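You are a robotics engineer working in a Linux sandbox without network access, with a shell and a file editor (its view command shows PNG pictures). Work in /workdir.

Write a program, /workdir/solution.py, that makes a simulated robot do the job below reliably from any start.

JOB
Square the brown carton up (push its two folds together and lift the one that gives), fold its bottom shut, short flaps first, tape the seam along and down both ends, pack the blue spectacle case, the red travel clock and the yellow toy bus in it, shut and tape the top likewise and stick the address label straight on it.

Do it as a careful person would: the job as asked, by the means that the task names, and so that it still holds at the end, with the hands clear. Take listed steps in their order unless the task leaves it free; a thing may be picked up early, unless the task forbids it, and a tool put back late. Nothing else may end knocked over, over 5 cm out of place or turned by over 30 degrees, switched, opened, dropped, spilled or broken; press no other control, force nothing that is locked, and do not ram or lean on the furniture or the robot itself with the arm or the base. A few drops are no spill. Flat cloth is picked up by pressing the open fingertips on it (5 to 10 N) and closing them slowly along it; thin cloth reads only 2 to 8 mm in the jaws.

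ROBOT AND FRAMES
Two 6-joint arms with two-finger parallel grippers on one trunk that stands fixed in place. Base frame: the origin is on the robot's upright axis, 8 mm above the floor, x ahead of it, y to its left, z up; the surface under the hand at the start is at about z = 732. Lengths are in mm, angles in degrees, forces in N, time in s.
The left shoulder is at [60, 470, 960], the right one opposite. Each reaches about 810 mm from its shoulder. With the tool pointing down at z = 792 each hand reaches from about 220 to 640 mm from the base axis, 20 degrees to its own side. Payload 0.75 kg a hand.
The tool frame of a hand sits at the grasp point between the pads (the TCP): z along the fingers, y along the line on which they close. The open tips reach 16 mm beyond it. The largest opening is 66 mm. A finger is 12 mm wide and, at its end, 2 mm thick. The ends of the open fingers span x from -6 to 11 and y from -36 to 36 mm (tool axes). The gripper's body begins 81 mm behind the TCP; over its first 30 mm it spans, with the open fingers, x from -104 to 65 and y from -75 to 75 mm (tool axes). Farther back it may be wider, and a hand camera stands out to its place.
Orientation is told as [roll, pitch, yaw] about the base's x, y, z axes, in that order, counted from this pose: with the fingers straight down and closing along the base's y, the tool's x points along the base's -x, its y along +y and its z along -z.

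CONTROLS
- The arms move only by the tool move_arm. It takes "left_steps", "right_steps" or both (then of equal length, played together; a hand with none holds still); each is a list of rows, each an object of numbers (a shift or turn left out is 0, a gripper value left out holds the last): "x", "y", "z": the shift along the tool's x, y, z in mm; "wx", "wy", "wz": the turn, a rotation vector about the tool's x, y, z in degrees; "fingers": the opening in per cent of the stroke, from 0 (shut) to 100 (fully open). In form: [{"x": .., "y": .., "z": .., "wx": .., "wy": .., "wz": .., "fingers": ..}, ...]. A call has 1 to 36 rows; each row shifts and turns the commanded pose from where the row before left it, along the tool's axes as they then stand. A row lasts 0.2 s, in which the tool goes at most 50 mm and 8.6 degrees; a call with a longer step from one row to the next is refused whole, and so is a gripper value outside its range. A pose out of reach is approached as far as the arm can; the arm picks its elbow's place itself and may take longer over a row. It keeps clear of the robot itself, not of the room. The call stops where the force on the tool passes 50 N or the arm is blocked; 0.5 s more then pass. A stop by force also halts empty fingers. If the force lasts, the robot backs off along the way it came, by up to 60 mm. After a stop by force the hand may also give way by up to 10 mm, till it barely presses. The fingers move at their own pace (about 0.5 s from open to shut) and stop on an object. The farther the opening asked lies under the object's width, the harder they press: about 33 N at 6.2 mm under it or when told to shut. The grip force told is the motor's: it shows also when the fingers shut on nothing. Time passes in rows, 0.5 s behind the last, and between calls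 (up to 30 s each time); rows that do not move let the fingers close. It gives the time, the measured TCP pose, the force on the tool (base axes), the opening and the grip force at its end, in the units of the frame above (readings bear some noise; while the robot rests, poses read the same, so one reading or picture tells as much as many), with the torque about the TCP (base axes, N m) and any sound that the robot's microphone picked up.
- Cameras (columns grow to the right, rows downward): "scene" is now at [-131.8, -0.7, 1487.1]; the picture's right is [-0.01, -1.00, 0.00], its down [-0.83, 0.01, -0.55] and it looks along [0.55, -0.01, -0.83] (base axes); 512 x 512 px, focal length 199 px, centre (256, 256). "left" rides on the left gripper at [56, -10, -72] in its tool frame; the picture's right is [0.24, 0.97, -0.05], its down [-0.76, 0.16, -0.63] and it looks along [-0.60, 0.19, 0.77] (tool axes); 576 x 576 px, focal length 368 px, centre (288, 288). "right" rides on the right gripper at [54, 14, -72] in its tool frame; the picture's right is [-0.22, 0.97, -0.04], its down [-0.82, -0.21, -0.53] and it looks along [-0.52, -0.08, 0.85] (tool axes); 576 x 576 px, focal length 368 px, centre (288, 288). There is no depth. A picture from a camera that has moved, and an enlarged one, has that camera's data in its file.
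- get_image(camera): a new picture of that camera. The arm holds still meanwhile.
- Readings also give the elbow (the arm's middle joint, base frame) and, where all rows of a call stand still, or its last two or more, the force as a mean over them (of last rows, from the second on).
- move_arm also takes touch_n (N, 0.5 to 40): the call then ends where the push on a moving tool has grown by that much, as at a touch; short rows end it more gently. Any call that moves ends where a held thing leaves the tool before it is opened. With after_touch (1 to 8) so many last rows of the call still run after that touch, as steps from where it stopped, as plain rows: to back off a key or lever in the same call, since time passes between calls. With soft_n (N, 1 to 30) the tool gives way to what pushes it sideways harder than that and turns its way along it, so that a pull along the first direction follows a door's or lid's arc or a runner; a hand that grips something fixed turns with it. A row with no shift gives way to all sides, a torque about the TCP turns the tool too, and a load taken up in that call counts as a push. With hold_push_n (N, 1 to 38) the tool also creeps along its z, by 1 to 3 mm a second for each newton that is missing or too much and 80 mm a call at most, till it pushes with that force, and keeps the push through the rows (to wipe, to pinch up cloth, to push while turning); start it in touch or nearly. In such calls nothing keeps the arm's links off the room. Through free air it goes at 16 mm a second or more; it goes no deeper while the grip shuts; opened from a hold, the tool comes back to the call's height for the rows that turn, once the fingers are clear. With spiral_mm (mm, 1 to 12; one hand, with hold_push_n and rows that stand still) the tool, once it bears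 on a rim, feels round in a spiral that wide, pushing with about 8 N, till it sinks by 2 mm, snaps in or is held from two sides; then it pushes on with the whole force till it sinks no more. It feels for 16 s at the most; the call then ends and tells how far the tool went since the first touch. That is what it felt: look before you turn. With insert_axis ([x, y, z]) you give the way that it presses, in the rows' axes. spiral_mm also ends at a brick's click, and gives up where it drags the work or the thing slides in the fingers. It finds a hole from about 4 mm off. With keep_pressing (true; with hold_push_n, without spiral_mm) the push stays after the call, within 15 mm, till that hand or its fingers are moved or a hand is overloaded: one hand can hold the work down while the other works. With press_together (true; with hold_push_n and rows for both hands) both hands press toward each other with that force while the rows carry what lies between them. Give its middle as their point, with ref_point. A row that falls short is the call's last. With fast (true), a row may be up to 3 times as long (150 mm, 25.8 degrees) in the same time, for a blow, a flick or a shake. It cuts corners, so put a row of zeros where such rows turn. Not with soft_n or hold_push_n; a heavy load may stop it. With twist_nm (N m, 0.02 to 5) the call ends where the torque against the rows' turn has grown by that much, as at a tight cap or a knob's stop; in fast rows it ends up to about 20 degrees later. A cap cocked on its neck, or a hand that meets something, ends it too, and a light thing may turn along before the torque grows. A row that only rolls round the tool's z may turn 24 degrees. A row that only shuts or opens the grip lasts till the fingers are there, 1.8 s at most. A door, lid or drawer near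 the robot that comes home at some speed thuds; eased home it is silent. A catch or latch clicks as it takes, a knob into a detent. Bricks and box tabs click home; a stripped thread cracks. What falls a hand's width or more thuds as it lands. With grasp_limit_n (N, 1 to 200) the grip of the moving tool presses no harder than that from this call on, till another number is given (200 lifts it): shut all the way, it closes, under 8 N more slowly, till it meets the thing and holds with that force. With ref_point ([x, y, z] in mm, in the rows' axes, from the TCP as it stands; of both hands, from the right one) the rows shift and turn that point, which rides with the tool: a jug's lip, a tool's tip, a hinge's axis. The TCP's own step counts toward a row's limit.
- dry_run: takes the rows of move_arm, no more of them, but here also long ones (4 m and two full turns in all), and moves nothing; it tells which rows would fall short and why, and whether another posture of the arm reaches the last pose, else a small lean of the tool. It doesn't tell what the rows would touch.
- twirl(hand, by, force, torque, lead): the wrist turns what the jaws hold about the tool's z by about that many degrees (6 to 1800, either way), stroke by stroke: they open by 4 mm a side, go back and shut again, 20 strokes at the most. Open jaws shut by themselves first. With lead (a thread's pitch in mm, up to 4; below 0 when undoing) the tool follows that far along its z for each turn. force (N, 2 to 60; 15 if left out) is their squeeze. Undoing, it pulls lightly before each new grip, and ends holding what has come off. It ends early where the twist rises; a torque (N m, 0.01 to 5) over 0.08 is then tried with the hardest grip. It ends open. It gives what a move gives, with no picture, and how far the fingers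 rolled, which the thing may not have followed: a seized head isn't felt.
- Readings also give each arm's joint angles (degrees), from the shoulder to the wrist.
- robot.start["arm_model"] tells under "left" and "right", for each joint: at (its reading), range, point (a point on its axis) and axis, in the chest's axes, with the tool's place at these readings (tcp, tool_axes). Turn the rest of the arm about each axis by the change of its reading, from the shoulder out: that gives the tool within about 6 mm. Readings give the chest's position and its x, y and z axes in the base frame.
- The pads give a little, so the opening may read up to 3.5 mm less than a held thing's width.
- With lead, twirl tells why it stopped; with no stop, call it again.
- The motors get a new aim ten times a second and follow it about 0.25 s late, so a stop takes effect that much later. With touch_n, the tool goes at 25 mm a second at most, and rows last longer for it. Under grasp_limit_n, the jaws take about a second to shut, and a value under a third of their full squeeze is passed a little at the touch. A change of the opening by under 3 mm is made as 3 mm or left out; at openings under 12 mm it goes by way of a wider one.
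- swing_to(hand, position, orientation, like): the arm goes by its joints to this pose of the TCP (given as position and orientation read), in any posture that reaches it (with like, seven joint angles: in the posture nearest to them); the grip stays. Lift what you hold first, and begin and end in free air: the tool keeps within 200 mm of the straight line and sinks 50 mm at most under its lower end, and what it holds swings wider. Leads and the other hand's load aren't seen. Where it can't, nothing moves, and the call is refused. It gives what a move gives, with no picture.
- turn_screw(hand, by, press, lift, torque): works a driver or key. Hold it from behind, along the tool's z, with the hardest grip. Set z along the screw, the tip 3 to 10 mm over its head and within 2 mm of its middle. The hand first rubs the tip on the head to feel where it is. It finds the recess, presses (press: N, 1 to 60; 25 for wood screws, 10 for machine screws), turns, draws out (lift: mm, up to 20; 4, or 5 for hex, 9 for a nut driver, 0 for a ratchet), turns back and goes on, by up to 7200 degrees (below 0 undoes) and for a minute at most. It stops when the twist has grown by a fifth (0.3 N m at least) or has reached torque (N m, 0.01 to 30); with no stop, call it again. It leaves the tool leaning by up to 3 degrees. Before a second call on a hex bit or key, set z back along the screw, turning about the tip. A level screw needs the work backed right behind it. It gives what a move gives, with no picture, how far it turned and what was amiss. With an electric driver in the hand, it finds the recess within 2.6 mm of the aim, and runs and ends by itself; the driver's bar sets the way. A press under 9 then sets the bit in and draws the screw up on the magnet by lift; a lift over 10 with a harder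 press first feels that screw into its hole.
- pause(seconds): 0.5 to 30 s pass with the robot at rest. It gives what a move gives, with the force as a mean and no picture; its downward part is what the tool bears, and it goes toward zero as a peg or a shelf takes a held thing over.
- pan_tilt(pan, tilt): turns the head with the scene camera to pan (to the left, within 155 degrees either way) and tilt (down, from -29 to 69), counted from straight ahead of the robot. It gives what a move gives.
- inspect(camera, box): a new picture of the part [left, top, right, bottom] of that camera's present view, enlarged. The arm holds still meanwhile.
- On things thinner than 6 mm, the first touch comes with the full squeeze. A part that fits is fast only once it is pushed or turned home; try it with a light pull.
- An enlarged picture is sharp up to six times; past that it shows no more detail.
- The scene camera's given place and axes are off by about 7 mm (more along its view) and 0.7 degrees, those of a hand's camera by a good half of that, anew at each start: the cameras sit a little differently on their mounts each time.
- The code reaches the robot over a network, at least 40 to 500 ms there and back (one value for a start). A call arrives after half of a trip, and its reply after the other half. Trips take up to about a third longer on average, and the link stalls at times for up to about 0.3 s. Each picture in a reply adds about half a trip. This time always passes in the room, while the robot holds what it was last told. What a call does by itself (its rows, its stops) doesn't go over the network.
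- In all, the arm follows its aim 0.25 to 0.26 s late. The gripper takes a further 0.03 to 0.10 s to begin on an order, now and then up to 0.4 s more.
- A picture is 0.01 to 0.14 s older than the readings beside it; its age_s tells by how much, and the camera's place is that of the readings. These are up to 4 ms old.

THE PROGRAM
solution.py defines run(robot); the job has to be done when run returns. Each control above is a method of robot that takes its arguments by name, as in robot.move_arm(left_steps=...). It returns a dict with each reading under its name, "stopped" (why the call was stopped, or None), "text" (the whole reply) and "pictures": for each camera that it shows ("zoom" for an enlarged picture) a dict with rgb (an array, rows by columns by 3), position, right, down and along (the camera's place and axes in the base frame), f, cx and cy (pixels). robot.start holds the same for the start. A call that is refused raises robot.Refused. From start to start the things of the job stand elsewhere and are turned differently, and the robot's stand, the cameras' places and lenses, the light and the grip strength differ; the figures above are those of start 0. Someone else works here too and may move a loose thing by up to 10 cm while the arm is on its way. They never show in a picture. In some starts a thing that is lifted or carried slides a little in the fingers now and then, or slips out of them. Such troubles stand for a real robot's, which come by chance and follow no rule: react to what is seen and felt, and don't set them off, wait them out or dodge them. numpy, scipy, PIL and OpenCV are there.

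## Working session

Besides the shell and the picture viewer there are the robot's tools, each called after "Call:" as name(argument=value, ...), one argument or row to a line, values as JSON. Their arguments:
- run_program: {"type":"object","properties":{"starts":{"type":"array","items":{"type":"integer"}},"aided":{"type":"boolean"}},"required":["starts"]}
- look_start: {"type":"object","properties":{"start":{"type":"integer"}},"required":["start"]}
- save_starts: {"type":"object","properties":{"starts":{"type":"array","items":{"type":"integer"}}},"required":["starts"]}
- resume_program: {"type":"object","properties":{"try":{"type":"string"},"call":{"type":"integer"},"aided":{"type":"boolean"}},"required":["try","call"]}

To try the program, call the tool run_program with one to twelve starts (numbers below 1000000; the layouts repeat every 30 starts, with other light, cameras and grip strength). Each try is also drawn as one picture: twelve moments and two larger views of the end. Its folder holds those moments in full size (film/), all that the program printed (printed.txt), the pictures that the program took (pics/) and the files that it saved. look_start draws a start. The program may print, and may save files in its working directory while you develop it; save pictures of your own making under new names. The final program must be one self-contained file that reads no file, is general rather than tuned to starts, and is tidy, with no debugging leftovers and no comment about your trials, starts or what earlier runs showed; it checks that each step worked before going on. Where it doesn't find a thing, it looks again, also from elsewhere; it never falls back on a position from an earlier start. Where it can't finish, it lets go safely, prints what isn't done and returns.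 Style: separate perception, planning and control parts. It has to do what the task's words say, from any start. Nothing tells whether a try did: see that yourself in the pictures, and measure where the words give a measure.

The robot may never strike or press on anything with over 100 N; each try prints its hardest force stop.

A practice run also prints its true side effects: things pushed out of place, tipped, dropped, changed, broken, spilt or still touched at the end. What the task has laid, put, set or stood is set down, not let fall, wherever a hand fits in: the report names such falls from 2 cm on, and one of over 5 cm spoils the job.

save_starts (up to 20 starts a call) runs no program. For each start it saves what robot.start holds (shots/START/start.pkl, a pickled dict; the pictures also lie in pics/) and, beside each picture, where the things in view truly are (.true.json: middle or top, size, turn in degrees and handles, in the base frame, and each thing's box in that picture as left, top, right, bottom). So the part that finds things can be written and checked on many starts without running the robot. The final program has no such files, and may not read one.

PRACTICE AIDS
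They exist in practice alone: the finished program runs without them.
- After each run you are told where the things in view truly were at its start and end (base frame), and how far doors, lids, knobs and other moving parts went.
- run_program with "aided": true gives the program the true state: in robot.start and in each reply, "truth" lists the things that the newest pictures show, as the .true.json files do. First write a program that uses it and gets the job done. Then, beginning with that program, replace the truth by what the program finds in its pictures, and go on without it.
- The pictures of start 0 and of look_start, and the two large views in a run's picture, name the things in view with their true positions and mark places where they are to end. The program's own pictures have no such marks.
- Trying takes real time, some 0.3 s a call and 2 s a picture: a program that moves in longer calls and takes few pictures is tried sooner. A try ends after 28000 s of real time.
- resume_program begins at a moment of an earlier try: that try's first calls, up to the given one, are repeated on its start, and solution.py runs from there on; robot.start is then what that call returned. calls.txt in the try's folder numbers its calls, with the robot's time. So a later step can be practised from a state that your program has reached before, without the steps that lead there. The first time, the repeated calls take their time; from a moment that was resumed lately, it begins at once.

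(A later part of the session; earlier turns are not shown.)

```bash
cd /workdir && cat src/q_*.py src/r_*.py
```

```text
class Folding(Squaring):
    """Standing the tube up, and bending its flaps."""

    def look_over(self, guess, **latitude):
        """Find the carton with both hands out of the way."""
        self.scene.carton = guess
        self.park(*SIDES)
        return self.find_carton(guess, **latitude)

    @persistent
    def stand_up(self):
        """Lift the tube by a bottom flap and stand it on its head."""
        def slacks(site, boxes):
            yield plan_squeeze(site._replace(corner=90.0), boxes, 180).slack
            yield from closing_slacks(scene, site._replace(corner=90.0), boxes)
            yield plan_lift_by_flap(carton, site.base, boxes).slack

        scene, carton = self.scene, self.look_over(self.scene.carton)
        if not carton.lying:
            return
        site = self.clear_site([carton._replace(base=base, lying=False) for base in sites(scene.table)], slacks)
        near, grasp, lifted, above, down = plan_lift_by_flap(carton, site.base, scene.boxes()).option
        self.travel('right', near, 50)
        self.check_unmoved(self.find_carton(carton).tube, carton.tube)
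        self.rig.move(step=10, right=grasp)
        self.grasp('right', Carton, Load.held_by(down, [site.box], CARTON_WEIGHT), BOARD)
        self.rig.move(step=15, right=lifted)
        self.check_hold('right')
        self.travel('right', above)
        self.set_down('right', down, 21)
        self.release('right', 40)
        self.withdraw('right', 60)
        self.look_over(site, shear=20, bend=15)

    def squeeze(self, holds, force=0.0, off=0.0, step=14):
        if not self.rig.move(step=step, turn=5, **{side: [hold.goal(side, force, off) for hold in holds] for side in SIDES}):
            raise Mishap('the hands were stopped at the carton')

    def carry(self, site):
        """Take the standing carton between both hands and set it down on a site."""
        carton = self.scene.carton
        first, *between, last = plan_carrying(carton, site, self.scene.boxes()).option
        self.travel_both({side: first.raised(40).goal(side, off=18) for side in SIDES})
        self.check_unmoved(self.find_carton(carton, shear=0).base, carton.base)
        self.squeeze([first], off=18)
        self.squeeze([first], step=6)
        self.squeeze([first, first.raised(15)], SQUEEZE, step=5)
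        self.squeeze(between, SQUEEZE)
        for height in range(15, -12, -5):
            self.squeeze([last.raised(height)], SQUEEZE, step=6)
            if max(arm.shortfall[2] for arm in self.arms.values()) < -3:
                break
        self.scene.carton = site
        self.squeeze([last.raised(height + 3)], step=6)
        self.squeeze([last, last.raised(60)], off=18)
        self.look_over(site, bend=0 if site.shut else 15)

    def bring_to_site(self, options, needs):
        """Have the carton stand at the first of some options at which needs(scene, carton, boxes) are met."""
        def slacks(site, boxes):
            if site is not carton:
                yield plan_squeeze(site, boxes, 0).slack
            yield from needs(self.scene, site, boxes)
            if site is not carton:
                yield 2 * plan_carrying(carton, site, boxes).slack

        carton = self.scene.carton
        site = self.clear_site(options, slacks)
        if site is not carton:
            self.carry(site)

    def settle(self, needs):
        """The carton, after it has been carried elsewhere if some needs are not met where it stands."""
        for _ in range(4):
            carton = self.scene.carton
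            if least(functools.partial(needs, self.scene, boxes=self.scene.boxes()))(carton) > 0:
                return carton
            self.bring_to_site([carton] + [carton._replace(base=base) for base in sites(self.scene.table)], needs)
        raise Trouble('the carton does not come to where it can be worked on')

    def bend_flaps(self, planner, needs, rests, pinches=None):
        """Carry out a stroke of both hands, whose last two goals lead away again; gives the angles of the flaps.

        `rests` tells at what angles it should leave which flaps."""
        carton = self.settle(needs)
        ways = planner(carton, self.scene.boxes()).option
        if not ways:
            raise Trouble('the flaps are out of reach')
        self.travel_both({side: way[0] for side, way in ways.items()})
        self.check_unmoved(self.find_carton(carton, shear=0).base, carton.base)
        if self.rig.move(step=9, rest=2, **{side: way[:-2] for side, way in ways.items()}) and pinches:
            self.rig.grip(**pinches)
            self.rig.grip(left=WIDEST, right=WIDEST)
        self.rig.move(step=12, **{side: way[-2:] for side, way in ways.items()})
        flaps = vec(*[rests.get(k, angle) for k, angle in enumerate(carton.flaps)])
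        return self.look_over(carton._replace(flaps=flaps, corner=89.0), bend=100).flaps[list(rests)]

    @persistent
    def pinch_short_flaps(self):
        """Pinch the flaps far past square, so that they stay down; the bottom's not so far that they rise inside."""
        carton = self.scene.carton
        pinches = {side: 14 if carton.under or 45 < carton.flaps[k] < 86 else 19 for side, k in SHORT_FLAPS.items()}
        return self.bend_flaps(plan_short_flaps, closing_slacks, {LEFT: 90, RIGHT: 90}, pinches)

    def fold_short_flaps(self):
        for allowed in (7, 11, 16, 24):
            if np.maximum(90 - self.pinch_short_flaps(), 0).sum() < allowed:
                return
        raise Trouble('the short flaps do not stay down')

    @persistent
    def fold_long_flaps(self):
        if self.bend_flaps(plan_long_flaps, closing_slacks, {FRONT: 48, BACK: 48}).min() < 36:
            raise Mishap('the long flaps do not stay in')

    @persistent
    def spread_flaps(self):
        if self.bend_flaps(plan_spreading, filling_slacks, {FRONT: SPREAD, BACK: SPREAD}).max() > SPREAD + 11:
            raise Mishap('the long flaps do not stay apart')

    @persistent
    def turn_over(self):
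        if not self.look_over(self.scene.carton).under:
            self.bring_to_site([Carton.standing(base, 90.0) for base in sites(self.scene.table)], filling_slacks)


class Taping(Folding):
    """Taping the seam with the gun in the right hand, while the left holds the carton."""

    gun_home = None     # where the gun lay when it was taken
    gun_seats = ()      # the tool's pose in the gun's frame: as last seen, and as it was at first

    def take_gun(self, grasp):
        gun = self.scene.things[GUN]
        self.straddle('right', GUN, gun.pose @ grasp, 54)
        self.grasp('right', GUN, gun_load(grasp), 26)
        self.gun_home, self.gun_seats = self.gun_home or gun, [grasp, grasp]
        self.shift({'right': 100 * UP}, step=20)
        self.check_hold('right')

    def lay_gun(self, place):
        """Put the gun down; False if the hand cannot get there."""
        grasp = best_of(self.gun_seats, lambda grasp: 3 * gun_slack(self.scene, place, grasp)).option
        if grasp:
            self.travel('right', (place @ grasp).shifted(50 * UP))
            self.set_down('right', place @ grasp, 11)
            self.release('right', 54)
            self.scene.things[GUN] = self.scene.things[GUN]._replace(pose=place)
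            self.withdraw('right', 70)
        return bool(grasp)

    def move_gun(self, place):
        grasp = place and plan_gun_move(self.scene, place).option
        if not grasp:
            raise Trouble('the tape gun is out of reach')
        self.take_gun(grasp)
        self.lay_gun(place)

    @persistent
    def wield_gun(self):
        """Hold the gun upright beside the carton and see how it sits in the jaws."""
        arm = self.arms['right']
        if 'right' not in self.held:
            self.find(GUN)
            grasp = plan_gun_grasp(self.scene).option
            if not grasp:
                self.move_gun(plan_gun_rest(self.scene).option)
                raise Mishap('the tape gun had to be laid ready')
            self.take_gun(grasp)
        grasp = self.gun_seats[0]
        self.travel('right', BESIDE_RIGHT_END.goal(self.scene.carton, grasp).pose)
        gun = self.from_elsewhere(lambda: self.scene.look_at_gun(arm.pose @ grasp.inverse()))
        if not gun:
            raise Trouble('the tape gun is not to be seen in the hand')
        self.gun_seats[0] = grasp = gun.inverse() @ arm.pose
        arm.load = gun_load(grasp)
        if taping_slack(self.scene.carton, self.scene.boxes(), grasp) <= 0:
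            self.put_gun_down()
            raise Mishap('the tape gun has turned in the jaws')

    def put_gun_down(self):
        if 'right' in self.held and not self.lay_gun(self.gun_home.pose):
            rest = plan_gun_rest(self.scene).option
            if not (rest and self.lay_gun(rest)):
                raise Trouble('there is no place for the tape gun')

    @persistent
    def put_gun_back(self):
        self.put_gun_down()
        gun, home = self.find(GUN), self.gun_home
        if norm(gun.middle - home.middle) > 20 or gun.pose.gap(home.pose)[1] > 10:
            self.move_gun(home.pose)
            raise Mishap('the tape gun was not at its place')
        self.gun_home = None

    def hold_down(self, planner):
        """Press on the long flaps with the left hand till they lie flat."""
        above, down = planner(self.scene.carton, self.scene.boxes()).option
        self.travel('left', above.pose, above.width)
        for more in (0, 6, 12):
            self.rig.move(step=8, rest=1, left=down._replace(push=down.push - more * UP))
            if abs(self.arms['left'].shortfall[2]) < 6:
                return
        raise Mishap('the long flaps do not lie flat')

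    def roll_along(self, stretches):
        """Press the roller along each stretch; go over it again, and harder, if no tape is heard to come off."""
        carton, grasp = self.scene.carton, self.gun_seats[0]
        for stretch in stretches:
            for effort, tracks in ((1.0, stretch), (1.3, stretch[-2:])):
                self.rig.heard.clear()
                rolled = self.rig.move(step=6, turn=3, right=[track.goal(carton, grasp, effort) for track in tracks])
                self.check_hold('right')
                if not rolled or norm(self.arms['right'].shortfall) > 22:
                    raise Mishap('the roller has left its way')
                if 'rip' in self.rig.heard:
                    break

    def cut_tape(self):
        for track in CUTS:
            if 'snap' not in self.rig.heard[-1:]:
                self.rig.move(step=8, turn=2, right=track.goal(self.scene.carton, self.gun_seats[0], 0.7))

    @persistent
    def tape_seam(self):
        if least(functools.partial(closing_slacks, self.scene, boxes=self.scene.boxes()))(self.scene.carton) <= 0:
            self.put_gun_down()
        carton = self.settle(closing_slacks)
        self.wield_gun()
        self.travel('left', *plan_seam_hold(carton, self.scene.boxes()).option[0][:2])
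        self.check_unmoved(self.find_carton(carton, ['left'], shear=0).base, carton.base)
        self.scene.carton, grasp = carton, self.gun_seats[0]
        self.hold_down(plan_seam_hold)
        self.rig.move(step=12, right=[UP_AND_OVER[0][0].goal(carton, grasp, off=off) for off in (25, 5)])
        self.roll_along(UP_AND_OVER)
        self.scene.carton = carton = carton._replace(flaps=np.full(4, 90.0))
        self.shift({'left': 30 * UP}, step=10)
        self.hold_down(plan_side_hold)
        self.roll_along(ON_AND_DOWN)
        self.cut_tape()
        self.rig.move(step=10, right=[track.goal(carton, grasp) for track in AWAY])
        self.shift({'left': 30 * UP}, step=10)
        self.park('left')
        self.wield_gun()
        self.put_gun_back()
        self.check_tape()

    def check_tape(self):
        plan = plan_end_view(self.look_over(self.scene.carton), self.scene.boxes())
        if not self.scene.seam_is_taped():
            raise Mishap('the tape has gaps')
        if plan:
            self.travel('right', plan.option, WIDEST)
            if not self.scene.right_end_is_taped(self.rig.hand_view('right')):
                raise Mishap('the tape does not reach down the right end')


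class Packing(Taping):
    """Putting the items in."""

    @persistent
    def pack_item(self, kind):
        scene = self.scene
        if self.scene.is_packed(kind):
            scene.taken.add(kind)
            return
        self.settle(filling_slacks)
        plan = plan_packing(scene, self.find(kind))
        if not plan:
            self.put_aside(kind)
            raise Mishap(f'the {kind.name} had to be laid ready')
        thing, lean = plan.option
        grasp = item_grasp(thing, lean)
        self.pick_up(thing, grasp)
        for _ in range(3):
            planned = scene.carton
            if packing_slack(planned, scene.fixtures(), thing, lean) <= 0:
                self.put_down(thing, thing.pose, grasp)
                raise Mishap('the carton has been moved out of reach')
            high, entering, low, tool = packing_way(planned, thing, lean)
            self.travel('left', high)
            if self.find_carton(planned, shear=0).base.gap(planned.base)[0] < 10 and not self.stood_back:
                break
        self.rig.move(step=12, left=[entering, low])
        self.check_hold('left')
        self.set_down('left', tool, 16)
        self.release('left', min(self.arms['left'].width + 11, WIDEST))
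        self.rig.move(step=10, left=[tool @ upright(0, 0, -35, 0), entering, high])
        self.look_over(planned)
        if not scene.is_packed(kind):
            raise Mishap(f'the {kind.name} is not in the carton')
        scene.taken.add(kind)

    def pack(self):
        for kind in ITEMS:
            self.pack_item(kind)


class Labelling(Packing):
    """Sticking the label on: the left hand lays it down, the right one presses it."""

    @persistent
    def take_label(self):
        self.look_over(self.scene.carton)
        self.find(LABEL)
        grip = plan_label(self.scene, self.settle(labelling_slacks), self.scene.boxes()).option
        near, before, *onto, peeled, lifted = grip.taking(self.scene)
        self.travel('left', near, 30)
        if self.scene.is_gone(LABEL):
            raise Mishap('the label is not where it was')
        self.rig.move(step=6, left=[before, *onto])
        self.rig.grip(left=0)
        self.rig.move(step=6, left=[peeled, lifted])
        return grip

    def bring_label(self, grip):
        """Carry the label to above its place on the carton; gives that place."""
        for _ in range(3):
            carton, boxes = self.scene.carton, self.scene.boxes()
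            if min(laying_slack(carton, boxes, grip), plan_smoothing(carton, boxes).slack) <= 0:
                raise Trouble('the carton has been moved out of reach')
            self.arms['left'].load = HELD_LABEL
            self.travel('left', grip.laying(carton.rim @ LABEL_PLACE)[0])
            self.arms['left'].load = NO_LOAD
            if self.find_carton(carton, ['right'], shear=0).base.gap(carton.base)[0] < 10:
                break
        return self.scene.carton.rim @ LABEL_PLACE

    @persistent
    def lay_label(self):
        """Lay the label on the carton, anew if it lies askew; gives the poses by which the hand lets go of it."""
        grip = self.take_label()
        aim = place = self.bring_label(grip)
        for tries_left in (2, 1, 0):
            self.rig.move(step=5, left=grip.laying(aim))
            seen = self.from_elsewhere(lambda: self.scene.look_at_label(place))
            if seen and (abs(seen.yaw - place.yaw) < 3 or not tries_left):
                return grip.leaving(aim)
            self.rig.move(step=5, left=grip.laying(aim)[::-1])
            if not seen:
                raise Mishap('the label has not come along')
            aim = place @ seen.inverse() @ aim

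    def dab(self, spots, width, stay=False):
        """Press both right fingertips on the label at some spots along it."""
        carton = self.scene.carton
        axes = plan_smoothing(carton, self.scene.boxes()).option
        if axes is None:
            raise Trouble('the label is out of the right hand\'s reach')
        goals = [Goal(tip_pose((carton.rim @ LABEL_PLACE).at((x, 0, height)), axes), width, -force * UP)
                 for x in spots for height, force in ((9, 0), (0, 0), (0, 10), (0, 10), (0, 10), (0, 0), (9, 0))]
        if norm(self.arms['right'].tip - goals[0].pose.p) > 60:
            self.travel('right', goals[0].pose.shifted(40 * UP), width)
        self.rig.move(step=8, right=goals[:-2] if stay else goals)

    def stick_label(self):
        leaving = self.lay_label()
        self.dab((40, 14, -8), 44, stay=True)
        self.rig.grip(left=9)
        self.rig.move(step=4, left=leaving)
        self.shift({'right': 9 * UP}, step=8)
        self.dab(steps(48, 16), 54)
        self.dab(-steps(48, 16), 18)
        self.withdraw('right', 60)
        place = self.look_over(self.scene.carton).rim @ LABEL_PLACE
        seen = self.from_elsewhere(lambda: self.scene.look_at_label(place))
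        if not seen or abs(seen.yaw - place.yaw) > 5:
            raise Trouble('the label does not lie straight on the carton')
```

```bash
cd /workdir && cat src/j_*.py
```

```text
# ======================================================================================
# Planning: folding, taping and carrying
# ======================================================================================

SHORT_FLAPS = {'left': LEFT, 'right': RIGHT}
LONG_FLAPS = {'left': BACK, 'right': FRONT}
PINCH_DEPTH = 27.0
SPREAD = -38.0      # where the long flaps rest for packing


def inward(frame, side):
    """The heading from a hand's end of the carton to its middle."""
    return frame.yaw + 90 - 90 * SIDES[side]


class Flap:
    """One free flap of the standing carton, to be bent inward (sense 1) or outward (-1) by a fingertip."""

    def __init__(self, carton, k, sense):
        self.hinge, self.rest, self.sense = carton._replace(corner=90).hinge(k), carton.flaps[k], sense
        self.length, self.radius = (LENGTH, 46.0) if k in (FRONT, BACK) else (WIDTH, 37.0)

    def spot(self, angle, off=0.0):
        """Where the fingertip touches the flap at some angle, or stands off it."""
        return self.hinge.at(rot_x(-angle) @ (0, -BOARD / 2 - self.sense * (BOARD + off), self.radius))

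    def push(self, angle):
        """The force that holds it there. The crease is elastic at first and then yields."""
        moment = np.clip(0.049 * self.sense * (angle - self.rest), 0, max(0.31 + 0.018 * self.sense * angle, 0))
        return self.hinge.R @ rot_x(-angle) @ EY * self.sense * moment * self.length / self.radius

    def stroke(self, angles):
        """Spots and pushes that come down beside the flap and bend it through some angles.

        A flap that leans against the stroke is first carried upright by its edge."""
        leaning = max(-self.sense * self.rest, 0)
        out, low = 25 + FLAP * sin(leaning), FLAP * cos(leaning) - 26
        way = [((out, 70 if self.sense > 0 and leaning < 10 else 100), NO_PUSH), ((out, low), NO_PUSH),
               ((out - 12, low + 2), NO_PUSH), ((14, self.radius), self.push(0))]
        return ([(self.hinge.at((0, -self.sense * beside, height)), push) for (beside, height), push in way]
                + [(self.spot(angle), self.push(angle)) for angle in angles])


def over_short_flap(carton, side):
    """Tool axes with the jaws closing along the seam."""
    return [tool_axes(inward(carton.base, side), lean, SIDES[side] * roll)
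            for lean, roll in around((14, 20, 8, 26), (-90, 90))]


def over_long_flap(carton, side, leans, cants):
    """Tool axes that lean in from a hand's end of the carton, and a little from its side."""
    return [carton.base.R @ rot_x(-SIDES[side] * cant) @ tool_axes(90 - 90 * SIDES[side], lean)
            for lean, cant in around(leans, cants)]


def plan_short_flaps(carton, boxes):
    """Each hand folds its short flap in with one finger, and ends astride of flap and wall."""
    def ways(side):
        flap = Flap(carton, SHORT_FLAPS[side], 1)
        for axes in over_short_flap(carton, side):
            closing = axes[:, 1] * np.sign(axes[:, 1] @ flap.hinge.R[:, 1])
            spots = flap.stroke((25, 50, 70, 90)) + [
                (flap.hinge.at((0, inside, height)), -down * UP) for inside, height, down in
                ((37, -PINCH_DEPTH, 6), (34, -PINCH_DEPTH, 6), (42, 0, 0), (42, 80, 0))]
            yield [Goal(tip_pose(spot - closing * width / 2 - 6 * axes[:, 0], axes), width, push)
                   for (spot, push), width in zip(spots, [0] * 6 + [30] + [WIDEST] * 5)]

    return choose_ways(ways, boxes)


def plan_long_flaps(carton, boxes):
    """The hands push the long flaps down from opposite sides, so that the carton stays where it is."""
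    def ways(side):
        flap = Flap(carton, LONG_FLAPS[side], 1)
        back = [(flap.spot(55, 6), NO_PUSH), (flap.spot(65, 70), NO_PUSH)]
        for axes in over_long_flap(carton, side, (35, 40, 28), (12, 22)):
            yield [Goal(tip_pose(spot, axes), 0, push) for spot, push in flap.stroke((20, 45, 70, 92)) + back]

    return choose_ways(ways, boxes, 0)


def plan_spreading(carton, boxes):
    """The hands bend the long flaps outward, to make room for a hand between them."""
    def ways(side):
        flap = Flap(carton, LONG_FLAPS[side], -1)
        back = [(flap.spot(SPREAD + 8), NO_PUSH), (flap.hinge.at((0, 0, 100)), NO_PUSH)]
        for axes in over_long_flap(carton, side, (28, 32, 22), (8, 14)):
            yield [Goal(tip_pose(spot, axes), 0, push) for spot, push in flap.stroke((-25, -50, -72)) + back]

    return choose_ways(ways, boxes, 0)


def pressing(spot, axes, width, push, height=60):
    return [Goal(tip_pose(spot + height * UP, axes), width), Goal(tip_pose(spot, axes), width, push)]


def plan_seam_hold(carton, boxes):
    """The left hand presses both long flaps down, with a finger on either side of the seam."""
    spot, push = carton.rim.at((-45, 0, BOARD)), carton.base.R @ (1, 0, -15)
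    return Room('left', boxes).choose(pressing(spot, tool_axes(carton.base.yaw, lean), WIDEST, push, 85)
                                      for lean in (34, 40, 28))


def plan_side_hold(carton, boxes):
    """The left hand steadies the carton from beside the seam, clear of the gun."""
    spot, push = carton.rim.at((-20, 50, BOARD)), carton.base.R @ (-2, -1.5, -18)
    return Room('left', boxes, 0).choose(pressing(spot, tool_axes(carton.base.yaw - turn, lean, -90), 0, push, 30)
                                         for turn, lean in around((60, 75), (42, 50)))


GUN_WEIGHT, CARTON_WEIGHT, ITEM_WEIGHT = 4.7, 1.0, 0.8
GUN_LEANS = (38, 35)     # of the fingers on the handle, for the wrist to follow the whole seam


def gun_grasp(lean=GUN_LEANS[0]):
    """The tool in the gun's frame."""
    return Pose(GUN_GRIP, tool_axes(0, lean, 180))


def gun_load(grasp):
    boxes = Thing(GUN, upright(0, 0, 0, 0), np.ones(3), 0).boxes()
    return Load.held_by(grasp, boxes, GUN_WEIGHT, ROLLER)


class Track(namedtuple('Track', 'x z normal pitch')):
    """A point of the tape's way in the carton's rim frame, the tilt of the surface there, and that of the gun."""

    FORCES = {90: 7.0, 0: 11.0, -90: 9.0}

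    def goal(self, carton, grasp, effort=0.0, off=0.0):
        """The right hand's goal for the roller to press on that point, or to stand off it."""
        normal = rot_y(self.normal) @ UP
        axes = rot_y(self.pitch) @ np.column_stack([-UP, EX, -EY])
        gun = Pose(vec(self.x, 0, self.z) + (ROLLER_RADIUS + off) * normal - axes @ ROLLER, axes)
        return Goal(carton.rim @ gun @ grasp, None, carton.rim.R @ (-effort * self.FORCES[self.normal] * normal))


BESIDE_RIGHT_END = Track(END + 40, 10, 90, 6)
# The tape's way, in stretches that are each long enough for the tape to be heard coming off the roll.
UP_AND_OVER = [[Track(END, -56, 90, 6), Track(END, -39, 90, 6)], [Track(END, -39, 90, 6), Track(END, -8, 90, 6)],
               [Track(END, 6, 90, 6), Track(END - 22, BOARD, 0, 2), Track(60, BOARD, 0, 1)],
               [Track(60, BOARD, 0, 1), Track(15, BOARD, 0, 0)]]
ON_AND_DOWN = [[Track(15, BOARD, 0, 0), Track(-35, BOARD, 0, -14)], [Track(-35, BOARD, 0, -14), Track(-85, BOARD, 0, -30)],
               [Track(-END - 20, BOARD, 0, -44), Track(-END, -14, -90, -52), Track(-END, -33, -90, -52)],
               [Track(-END, -33, -90, -52), Track(-END, -58, -90, -52)]]
CUTS = [Track(-END, -58, -90, pitch) for pitch in (-34, -26)]      # tilted back, the gun sets its blade on the tape
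AWAY = [Track(-END - 16, -54, -90, -36), Track(-END - 20, 15, -90, -34), Track(-END - 10, 70, -90, -20)]


def taping_slack(carton, boxes, grasp):
    tracks = [UP_AND_OVER[0][0], *[stretch[-1] for stretch in UP_AND_OVER + ON_AND_DOWN], CUTS[-1], *AWAY]
    way = [tracks[0].goal(carton, grasp, off=25)] + [track.goal(carton, grasp) for track in tracks]
    return Room('right', boxes, 26, gun_load(grasp)).slack(way)


def plan_end_view(carton, boxes):
    """A pose from which the right hand's camera sees the end wall that the head's camera cannot."""
    return Room('right', boxes).choose(tip_pose(carton.rim.at((END + off, 0, 25)), tool_axes(carton.base.yaw + 180, lean))
                                       for off, lean in around((70, 45), (25, 35)))


def gun_slack(scene, place, grasp):
    """How well the right hand can pick the gun up from a place, or put it down there."""
    room = Room('right', scene.boxes(but=[GUN]) + [scene.carton.box, scene.top()], 54)
    return 1.5 * room.slack([(place @ grasp).shifted(up * UP) for up in (0, 100)])


def gun_grasps(leans):
    """Grasps on the handle. Where the wrist needs it, they are a little askew."""
    return (Pose(GUN_GRIP, rot_z(turn) @ rot_x(cant) @ gun_grasp(lean).R)
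            for lean, turn, cant in around(leans, either_way(12, 4), either_way(8, 8)))


def plan_gun_move(scene, place):
    """A grasp with which the gun can be laid elsewhere."""
    places = scene.things[GUN].pose, place
    return best_of(gun_grasps((20, 10, 0, 30, -10)), least(lambda grasp: (gun_slack(scene, at, grasp) for at in places)))


def plan_gun_grasp(scene):
    """A grasp with which the gun can be picked up and led along the seam."""
    def slacks(grasp):
        yield gun_slack(scene, scene.things[GUN].pose, grasp)
        yield 2 * taping_slack(scene.carton, scene.boxes(but=[GUN]), grasp)

    return best_of(gun_grasps(GUN_LEANS), least(slacks))


def plan_gun_rest(scene):
    """A free place from which the gun can be picked up for taping."""
    blocks = Blocks(scene.boxes(but=[GUN]) + [scene.carton.box])

    def slacks(place):
        points = np.vstack([edge_points(box.corners()) for box in scene.things[GUN]._replace(pose=place).boxes()])
        yield scene.edge_distance(points).min() / 30
        yield blocks.gaps(points).min() / 25 - 0.6
        yield gun_slack(scene, place, gun_grasp())

    return best_of((upright(400 + x, y - 560, scene.table, 40 + yaw) @ upright(-GUN_GRIP[0], 0, 0, 0) for x, y, yaw in
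                    around(either_way(120, 30), either_way(150, 30), either_way(120, 20))), least(slacks))


def standing_slack(scene, carton):
    """How well the carton stands on the table. At need, one corner may jut out a little."""
    return scene.edge_distance(carton.base.at(grid((-END, END), (-SIDE, SIDE), (0,)))).min() / 50 + 0.7


def closing_slacks(scene, carton, boxes):
    """What has to hold for the carton to be shut and taped where it stands."""
    yield standing_slack(scene, carton)
    yield Blocks(boxes).gaps(carton.outline()).min() / 25
    yield taping_slack(carton, boxes, gun_grasp())
    for plan in (plan_seam_hold, plan_side_hold, plan_short_flaps, plan_long_flaps):
        yield plan(carton, boxes).slack


SQUEEZE, FIRM_SQUEEZE = 9.0, 18.0     # only the firm one brings both left fingertips to bear


class Squeeze(namedtuple('Squeeze', 'frame roll lean')):
    """The carton held by its end walls: the open left fingers roll it, the shut right ones are its pivot.

    The frame is level and midway between the hands. The roll counts from where the left hand's bracket is on top.
    Half way round that hand lies level, and upside down it leans from above again."""

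    def goal(self, side, force=0.0, off=0.0):
        sign, lean = SIDES[side], 90 - (90 - self.lean) * cos(self.roll)
        axes = rot_x(self.roll) @ tool_axes(0, lean) if side == 'left' else tool_axes(138, 67, 55)
        spot = self.frame.at((-sign * (END + 5 * norm(axes[1:, 2]) + off), 0, 0))
        push = force * (sign * self.frame.R[:, 0] + 0.07 * UP)
        return Goal(tip_pose(spot, self.frame.R @ axes), WIDEST if side == 'left' else 0.0, push)

    def raised(self, height):
        return self._replace(frame=self.frame.shifted(height * UP))

    def toward(self, other):
        """Holds in between, up to another one."""
        distance, angle = self.frame.gap(other.frame)
        shares = np.linspace(0, 1, int(max(distance / 60, angle / 12, abs(other.roll - self.roll) / 12)) + 2)[1:]
        return [Squeeze(self.frame.toward(other.frame, share), *((1 - share) * vec(*self[1:]) + share * vec(*other[1:])))
                for share in shares]


def plan_squeeze(carton, boxes, roll):
    """How the hands take hold of the standing carton, or let go of it."""
    def slacks(hold):
        for side in SIDES:
            yield Room(side, boxes).slack([hold.goal(side), hold.goal(side, off=18)])

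    frame = carton.tube @ upright(0, 0, 12 if carton.under else -12, carton.corner - 90)
    return best_of((Squeeze(frame, roll, lean) for lean in (46, 42, 55, 70)), least(slacks))


def plan_carrying(carton, site, boxes):
    """The holds through which the hands take the carton to a site, and turn it over if it is to stand on its other end."""
    over = carton.under != site.under
    first, last = plan_squeeze(carton, boxes, 180 * over).option, plan_squeeze(site, boxes, 0).option
    if not (first and last):
        return Choice(None, 0.0)
    rooms, points = {side: Room(side, boxes) for side in SIDES}, last.frame.local(site.outline())

    def way(x, y, height, yaw):
        level = site.base.p[2] + height
        middle = [Squeeze(upright(x, y, level, yaw), roll, 46) for roll in (180, 20) if over]
        keys = [first, first.raised(level - first.frame.p[2]), *middle, last.raised(level - last.frame.p[2]), last.raised(20)]
        return [first] + [hold for a, b in zip(keys, keys[1:]) for hold in a.toward(b)] + [last]

    def slacks(holds):
        for side, room in rooms.items():
            yield room.slack([hold.goal(side) for hold in holds])
        for hold in holds[1:-1]:
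            yield rooms['left'].blocks.gaps(hold.frame.at(points @ rot_x(hold.roll).T)).min() / 20

    if over:
        options = around((370, 330), (-110, -60, -160), (175, 240), (-24, -15))
    else:
        options = [(0, 0, height, 0) for height in (first.frame.p[2] + 20 - site.base.p[2], 130, 190)]
    return best_of((way(*values) for values in options), least(slacks))
```

```bash
cd /workdir && cat src/m_*.py src/n_*.py
```

```text
# ======================================================================================
# Control
# ======================================================================================

class Arm(Kinematics):
    """What is known of one arm: its readings, where it is meant to be, and the command that holds it there."""

    def __init__(self, side, calibration, reply):
        super().__init__(side)
        self.calibration, self.load = calibration, NO_LOAD
        self.read(reply)
        self.forget_command()
        self.opening = self.width

    def read(self, reply):
        turn = Rotation.from_euler('xyz', reply[self.side + '_orientation'], degrees=True).as_matrix()
        reading = Pose(vec(*reply[self.side + '_position']), turn @ TOOL_DOWN)
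        self.q_read = self.inverse(reading, np.delete(reply[self.side + '_joint angles'], 2))
        self.width = reply[self.side + '_gripper_width']
        self.force = vec(*reply[self.side + '_force'])

    def forget_command(self):
        """After a stop the command is only roughly known, till the next swing sets it anew."""
        self.command, self.sure = self.forward(self.q_read), False
        self.q_aim, self.moving, self.push = self.q_read, np.zeros(6), NO_PUSH

    @property
    def zeros(self):
        return self.calibration.joints(self.side)

    @property
    def q(self):
        return self.q_read + self.zeros

    @property
    def pose(self):
        return self.forward(self.q)

    @property
    def tip(self):
        return self.pose.at(TIP)

    @property
    def aim(self):
        return self.forward(self.q_aim + self.zeros)

    @property
    def shortfall(self):
        """The way from the fingertips to where they are meant to be."""
        return self.aim.at(TIP) - self.tip

    def solids(self):
        return hand_solids(self.pose, self.width) + [link.corners() for link in self.links(self.q)]

    def boxes(self):
        return hand_boxes(self.pose) + self.links(self.q) + self.load.placed(self.pose)

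    def command_for(self, pose, push, moving):
        q = self.inverse(pose, self.q_aim) - self.zeros
        return self.forward(q + self.lead(q, moving, push, self.load))

    def next_row(self, pose, width, push):
        q = self.inverse(pose, self.q_aim) - self.zeros
        self.moving = np.clip(self.moving + (q - self.q_aim) / 0.15, -1, 1)
        command = self.command_for(pose, push, self.moving)
        step = self.command.inverse() @ command
        shift, turn = step.p, to_rotvec(step.R)
        shift, turn = shift / max(1.0, norm(shift) / 49), turn / max(1.0, norm(turn) / 8.4)
        self.command, self.q_aim, self.push = self.command @ Pose(shift, from_rotvec(turn)), q, push
        row = dict(zip(('x', 'y', 'z', 'wx', 'wy', 'wz'), np.round((*shift, *turn), 4).tolist()))
        if width is not None:
            self.opening, row['fingers'] = width, float(np.clip(100 * width / WIDEST, 0, 100))
        return row


class Rig:
    """The robot's controls, with the sag and the friction of the soft joints allowed for."""

    def __init__(self, robot):
        self.robot = robot
        self.calibration = Calibration()
        self.arms = {side: Arm(side, self.calibration, robot.start) for side in SIDES}
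        self.wide_view = None
        self.heard = []

    def _take(self, reply):
        for arm in self.arms.values():
            arm.read(reply)
        self.heard += re.findall(r'\w+', ' '.join(re.findall(r'heard: (.*)', reply['text'])))
        return reply

    def _rows(self, goals, step, turn):
        """Rows that take the hands through their goals side by side."""
        rows = {side: [] for side in goals}
        for index in range(max(map(len, goals.values()))):
            legs, count = [], 1
            for side, own in goals.items():
                arm, goal = self.arms[side], own[min(index, len(own) - 1)]
                end = goal._replace(pose=goal.pose or arm.aim)
                legs.append((arm, Goal(arm.aim, arm.opening, arm.push), end))
                distance, angle = arm.command.gap(arm.command_for(end.pose, end.push, arm.moving))
                count = max(count, int(np.ceil(max(distance / step, angle / turn))))
            for share in np.arange(1, count + 1) / count:
                for arm, start, end in legs:
                    rows[arm.side].append(arm.next_row(*start.toward(end, share)))
        return rows

    def move(self, step=36.0, turn=7.0, rest=0, **orders):
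        """Lead one hand or both (left=..., right=...) through poses or goals; False if that was stopped.

        Other orders are passed on to the robot."""
        goals = {side: as_goals(orders.pop(side)) for side in SIDES if side in orders}
        rows = {side: own + [{'x': 0.0}] * rest for side, own in self._rows(goals, step, turn).items()}
        for first in range(0, len(next(iter(rows.values()))), 36):
            part = {side + '_steps': own[first:first + 36] for side, own in rows.items()}
            reply = self._take(self.robot.move_arm(**part, **orders))
            if reply['stopped']:
                for side in SIDES if 'measured one' in reply['stopped'] else goals:
                    self.arms[side].forget_command()
                return False
            for side in goals:
                self.arms[side].sure &= side + ' hand out of reach' not in reply['text'] and 'hold_push_n' not in orders
        return True

    def grip(self, **widths):
        """Set the jaws of one hand or both, with the arms at rest."""
        return self.move(rest=2, **{side: Goal(None, width, self.arms[side].push) for side, width in widths.items()})

    def swing(self, side, pose):
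        """Go to a pose in free air by the robot's own means, which also sets the command anew."""
        arm = self.arms[side]
        q = arm.inverse(pose) - arm.zeros
        moving = np.clip(q - arm.q_read, -1, 1)
        command = arm.forward(q + arm.lead(q, moving, NO_PUSH, arm.load))
        orientation = Rotation.from_matrix(command.R @ TOOL_DOWN).as_euler('xyz', degrees=True)
        try:
            reply = self._take(self.robot.swing_to(hand=side, position=command.p.tolist(),
                                                   orientation=orientation.tolist(), like=np.insert(q, 2, 0).tolist()))
        except self.robot.Refused:
            return False
        arm.forget_command()
        if not reply['stopped']:
            arm.command, arm.sure, arm.q_aim, arm.moving = command, True, q, moving
        return arm.sure

    def turn_head(self, pan, tilt):
        self._take(self.robot.pan_tilt(pan=pan, tilt=tilt))
        self._take(self.robot.pause(seconds=0.5))
        self.wide_view = Picture.from_reply(self.robot.get_image(camera='scene')['pictures']['scene'])

    def raw_view(self, point, reach):
        """An enlarged picture of what lies within some mm of a point, with the camera as it is told."""
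        size = self.wide_view.rgb.shape[0]
        half = int(np.clip(reach * self.wide_view.scale(point), 30, size / 2))
        left, top = np.clip(self.wide_view.project(point).astype(int) - half, 0, size - 2 * half).tolist()
        reply = self.robot.inspect(camera='scene', box=[left, top, left + 2 * half, top + 2 * half])
        return Picture.from_reply(reply['pictures']['zoom'])

    def view(self, point, reach):
        """The same with the calibrated camera, and the mask of what the robot itself hides."""
        picture = self.raw_view(point, reach).corrected(self.calibration.camera)
        solids = [solid for arm in self.arms.values() for solid in arm.solids()]
        picture.hidden = picture.cover(solids + TRUNK_SOLIDS, 1 + 4 * picture.scale(point))
        return picture

    def hand_view(self, side):
        """A picture from a hand's camera, likewise."""
        arm, picture = self.arms[side], Picture.from_reply(self.robot.get_image(camera=side)['pictures'][side])
        picture.camera = arm.pose @ arm.forward(arm.q_read).inverse() @ picture.camera
        picture.hidden = picture.cover(hand_solids(arm.pose, arm.width)[:2] + TRUNK_SOLIDS, 15)
        return picture


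def persistent(step):
    """Make a step begin anew after a mishap, a few times over."""
    @functools.wraps(step)
    def attempts(worker, *arguments):
        for tries_left in range(7, -1, -1):
            try:
                return step(worker, *arguments)
            except Mishap as mishap:
                if not tries_left:
                    raise Trouble(str(mishap)) from None
                print(f'Once more, since {mishap}.')
                worker.back_off()
    return attempts


class Worker:
    """The skills that the steps of the job share: going about safely, and looking again."""

    HEAD = (-15, 53)

    def __init__(self, robot):
        self.rig = Rig(robot)
        self.arms = self.rig.arms
        self.scene = Scene(self.rig.calibration, self.rig.view)
        self.held, self.stood_back = {}, False

    def gap_to_other(self, side, pose, width):
        arm = self.arms[side]
        room = Room(side, self.arms[OTHER[side]].boxes(), arm.width if width is None else width, arm.load)
        return room.gaps(arm.inverse(pose)).min()

    def travel(self, side, pose, width=None):
        """Take a hand through free air to a pose."""
        arm, scene = self.arms[side], self.scene
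        if self.gap_to_other(side, pose, width) < 5 and not self.arms[OTHER[side]].push.any():
            self.park(OTHER[side])
        for _ in range(3):
            boxes = scene.boxes() + [scene.top()] + self.arms[OTHER[side]].boxes()
            boxes += [] if Carton in scene.taken else [scene.carton.box]
            path = Room(side, boxes, max(arm.width, width or 0), arm.load).route(arm.q, pose)
            arrived = self.rig.move(**{side: [Goal(step, width) for step in path]})
            self.check_hold(side)
            if arrived and (arm.sure or self.rig.swing(side, pose)):
                return
        raise Trouble(f'the {side} hand does not get to its place')

    def travel_both(self, goals):
        for side in sorted(goals, key=lambda side: -self.gap_to_other(side, *goals[side][:2])):
            self.travel(side, *goals[side][:2])

    def shift(self, shifts, width=None, **options):
        """Move hands straight by so much from where they are meant to be."""
        return self.rig.move(**options, **{side: Goal(self.arms[side].aim.shifted(shift), width)
                                           for side, shift in shifts.items()})

    def set_down(self, side, pose, slide):
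        """Lower a load till the table takes it over; it may have slid in the jaws by up to so many mm."""
        arm = self.arms[side]
        for height in np.arange(slide, -5, -5):
            if not self.rig.move(step=6, **{side: pose.shifted(height * UP)}) or arm.shortfall[2] < -3:
                break

    def withdraw(self, side, height):
        self.rig.move(step=15, **{side: raised(side, self.arms[side].aim, height)})

    def back_off(self):
        """Raise the hands that are at the carton."""
        box = self.scene.carton.box
        for side, arm in reversed(self.arms.items()):
            lowest = arm.pose.at(arm.load.contact)
            if box.distance(lowest) < 25:
                self.rig.move(step=10, **{side: Goal()})
                self.withdraw(side, box.corners()[:, 2].max() + 40 - lowest[2])

    def park(self, *sides):
        for side in sides:
            if self.arms[side].pose.gap(PARKED[side])[0] > 20:
                self.travel(side, PARKED[side])

    def from_elsewhere(self, look, free_hands=()):
        """Repeat a look till it finds something: with the hands out of the way, then with the head turned."""
        found = look()
        self.stood_back = not found
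        if not found:
            self.park(*free_hands)
            found = look()
        if not found:
            for pan in (14, -14):
                self.rig.turn_head(self.HEAD[0] + pan, self.HEAD[1])
                found = found or look()
            self.rig.turn_head(*self.HEAD)
        return found

    def peek_for(self, side, kind):
        """Look for a thing with a hand's camera: where it was, and along the robot's own front."""
        scene = self.scene
        spots = [thing.middle for thing in scene.lying([kind])]
        for spot in spots + [vec(210, SIDES[side] * y, scene.table) for y in (350, 150, -50)]:
            plan = plan_peek(scene, side, spot)
            if plan:
                self.travel(side, plan.option[0], WIDEST)
                if scene.find_in(self.rig.hand_view(side), kind, spot, 160):
                    return scene.things[kind]
        raise Trouble(f'the {kind.name} is nowhere to be seen')

    def find(self, kind):
        side = 'right' if kind is GUN else 'left'
        self.park(side)
        thing = self.from_elsewhere(lambda: self.scene.look_for(kind) or self.scene.look_for(kind, 320), SIDES)
        return thing or self.peek_for(side, kind)

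    def find_carton(self, guess, free_hands=SIDES, **latitude):
        self.scene.carton = guess
        carton = self.from_elsewhere(lambda: self.scene.look_at_carton(guess, **latitude), free_hands)
        if not carton:
            raise Trouble('the carton is not to be seen in the shape that it should have')
        return carton

    def check_unmoved(self, seen, planned):
        """Make sure that the last look left both a thing and the hands where they were expected."""
        moved, turned = seen.gap(planned)
        if moved > 10 or turned > 8 or self.stood_back:
            raise Mishap('a thing is not where it was')

    def survey(self):
        if not self.from_elsewhere(lambda: self.scene.survey() is None):
            raise Trouble(f'the {self.scene.survey() or "table"} is nowhere to be seen')
        for kind in ITEMS:
            if kind not in self.scene.things:
                self.peek_for('left', kind)

    def drag(self, ways):
        """Slide something over the table under the shut fingers. The robot keeps the push even, or they would wedge."""
        self.travel_both({side: Goal(way[0], 0) for side, way in ways.items()})
        self.rig.move(step=8, **{side: [way[1], Goal(way[1], None, -3 * UP)] for side, way in ways.items()})
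        self.rig.move(step=6, rest=2, hold_push_n=5,
                      **{side: Goal(end, None, 4 * (end.p - start.p) / max(start.gap(end)[0], 20) - 3 * UP)
                         for side, (_, start, *_, end, _) in ways.items()})
        self.rig.move(step=10, **{side: way[-2:] for side, way in ways.items()})

    def grasp(self, side, what, load, width):
        """Shut the jaws on a thing of about some width."""
        self.rig.grip(**{side: 0})
        self.held[side] = what, width
        self.scene.taken.add(what)
        self.check_hold(side)
        self.arms[side].load = load

    def check_hold(self, side):
        if side in self.held:
            width = self.held[side][1]
            if not 0.7 * width - 1.5 < self.arms[side].width < 1.15 * width + 2:
                self.release(side, WIDEST)
                raise Mishap(f'the {side} hand has missed or lost what it was to hold')

    def release(self, side, width):
        self.arms[side].load = NO_LOAD
        self.scene.taken.discard(self.held.pop(side)[0])
        self.rig.move(rest=1, **{side: Goal()})
        self.rig.grip(**{side: width})

    def straddle(self, side, kind, pose, width):
        """Bring the open fingers down on either side of a thing."""
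        self.travel(side, from_above(pose)[0], width)
        if self.scene.is_gone(kind):
            raise Mishap(f'the {kind.name} is not where it was')
        if not self.rig.move(step=8, touch_n=15, **{side: pose}) or self.arms[side].shortfall[2] < -6:
            self.withdraw(side, 80)
            raise Mishap(f'a finger came down on the {kind.name}')

    def pick_up(self, thing, grasp):
        """Take an item in the left hand."""
        self.scene.things[thing.kind] = thing
        pose = thing.pose @ grasp
        self.straddle('left', thing.kind, pose, WIDEST)
        self.grasp('left', thing.kind, Load.held_by(pose, [thing.box], ITEM_WEIGHT), thing.size[1])
        self.shift({'left': 50 * UP}, step=12)
        self.check_hold('left')

    def put_down(self, thing, place, grasp):
        self.travel('left', (place @ grasp).shifted(30 * UP))
        self.set_down('left', place @ grasp, 9)
        self.release('left', WIDEST)
        self.scene.things[thing.kind] = thing._replace(pose=place)
        self.withdraw('left', 60)
        self.find(thing.kind)

    def pull_nearer(self, thing):
        """Slide an item to where it can be picked up, or put aside another one that hinders this."""
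        scene, plan = self.scene, plan_pull(self.scene, thing)
        if plan:
            place, way = plan.option
            self.drag({'left': way})
            scene.things[thing.kind] = thing._replace(pose=place)
            return
        for other in scene.lying(ITEMS):
            if plan_pull(scene.imagined(without=other.kind), thing) and plan_aside(scene, other):
                return self.put_aside(other.kind)
        raise Trouble(f'the {thing.kind.name} is out of reach')

    @persistent
    def put_aside(self, kind):
        """Bring an item to a free place on the left, within easy reach."""
        thing = self.find(kind)
        plan = plan_aside(self.scene, thing)
        if not plan:
            self.pull_nearer(thing)
            raise Mishap(f'the {kind.name} had to be pulled nearer')
        grasp, place = plan.option
        self.pick_up(thing, grasp)
        self.put_down(thing, place, grasp)

    def clear_site(self, options, slacks):
        """Choose among some places for the carton, and put aside the items that are in the way there."""
        for _ in range(5):
            place, in_the_way = choose_place(self.scene, options, slacks)
            in_the_way += hemmed_in(self.scene, place)
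            log('site', f0([*place.base.p[:2], place.base.yaw]), *[k.name.split()[1] for k in in_the_way])
            if not in_the_way:
                return place
            self.put_aside(in_the_way[0])
        raise Trouble('there is no room to work on the table')

    def show_fingers(self):
        """Show the fingertips to the head's camera in several postures."""
        seen = dict.fromkeys(SIDES, 0)
        for pair in SHOWN:
            poses = {side: tip_pose(place[:3], tool_axes(*place[3:])) for side, place in zip(SIDES, pair)}
            poses = {side: pose for side, pose in poses.items()
                     if Room(side, self.scene.boxes()).gaps(self.arms[side].inverse(pose)).min() > 25}
            if len(poses) < 2 or min(seen.values()) >= 5:
                continue
            self.travel_both({side: Goal(pose, WIDEST) for side, pose in poses.items()})
            left, right = (arm.tip for arm in self.arms.values())
            picture = self.rig.raw_view((left + right) / 2, norm(left - right) / 2 + 100)
            for side, arm in self.arms.items():
                seen[side] += self.rig.calibration.see_fingers(picture, side, arm.q_read, arm.width)
        if min(seen.values()) < 2:
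            raise Trouble('the fingertips are not to be seen')
        self.rig.calibration.solve()

    def touch_table(self, side, near):
        arm, plan = self.arms[side], plan_touch(self.scene, side, near)
        if not plan:
            return
        first = 8 if self.rig.calibration.touches else 28
        self.travel(side, plan.option[0].shifted(45 * UP), 0)
        for height in range(first, -40, -4):
            before = arm.tip[2]
            self.rig.move(step=12, **{side: plan.option[0].shifted(height * UP)})
            if before - arm.tip[2] < 1.5 and arm.shortfall[2] < -3.5:
                self.rig.calibration.touches.append((side, arm.q_read))
                self.rig.calibration.solve()
                break
        self.rig.move(**{side: plan.option[0].shifted(45 * UP)})

    def get_ready(self):
        """Find the things, and bring camera, arms and table into one frame."""
        for side in SIDES:
            self.rig.swing(side, PARKED[side])
        self.rig.turn_head(*self.HEAD)
        self.survey()
        self.show_fingers()
        for side, places in (('right', ((380, -40), (330, -480))), ('left', ((330, 260), (340, 0)))):
            for near in places:
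                self.touch_table(side, near)
            self.park(side)
        if not self.rig.calibration.touches:
            raise Trouble('the table is not to be felt')
        self.survey()
```

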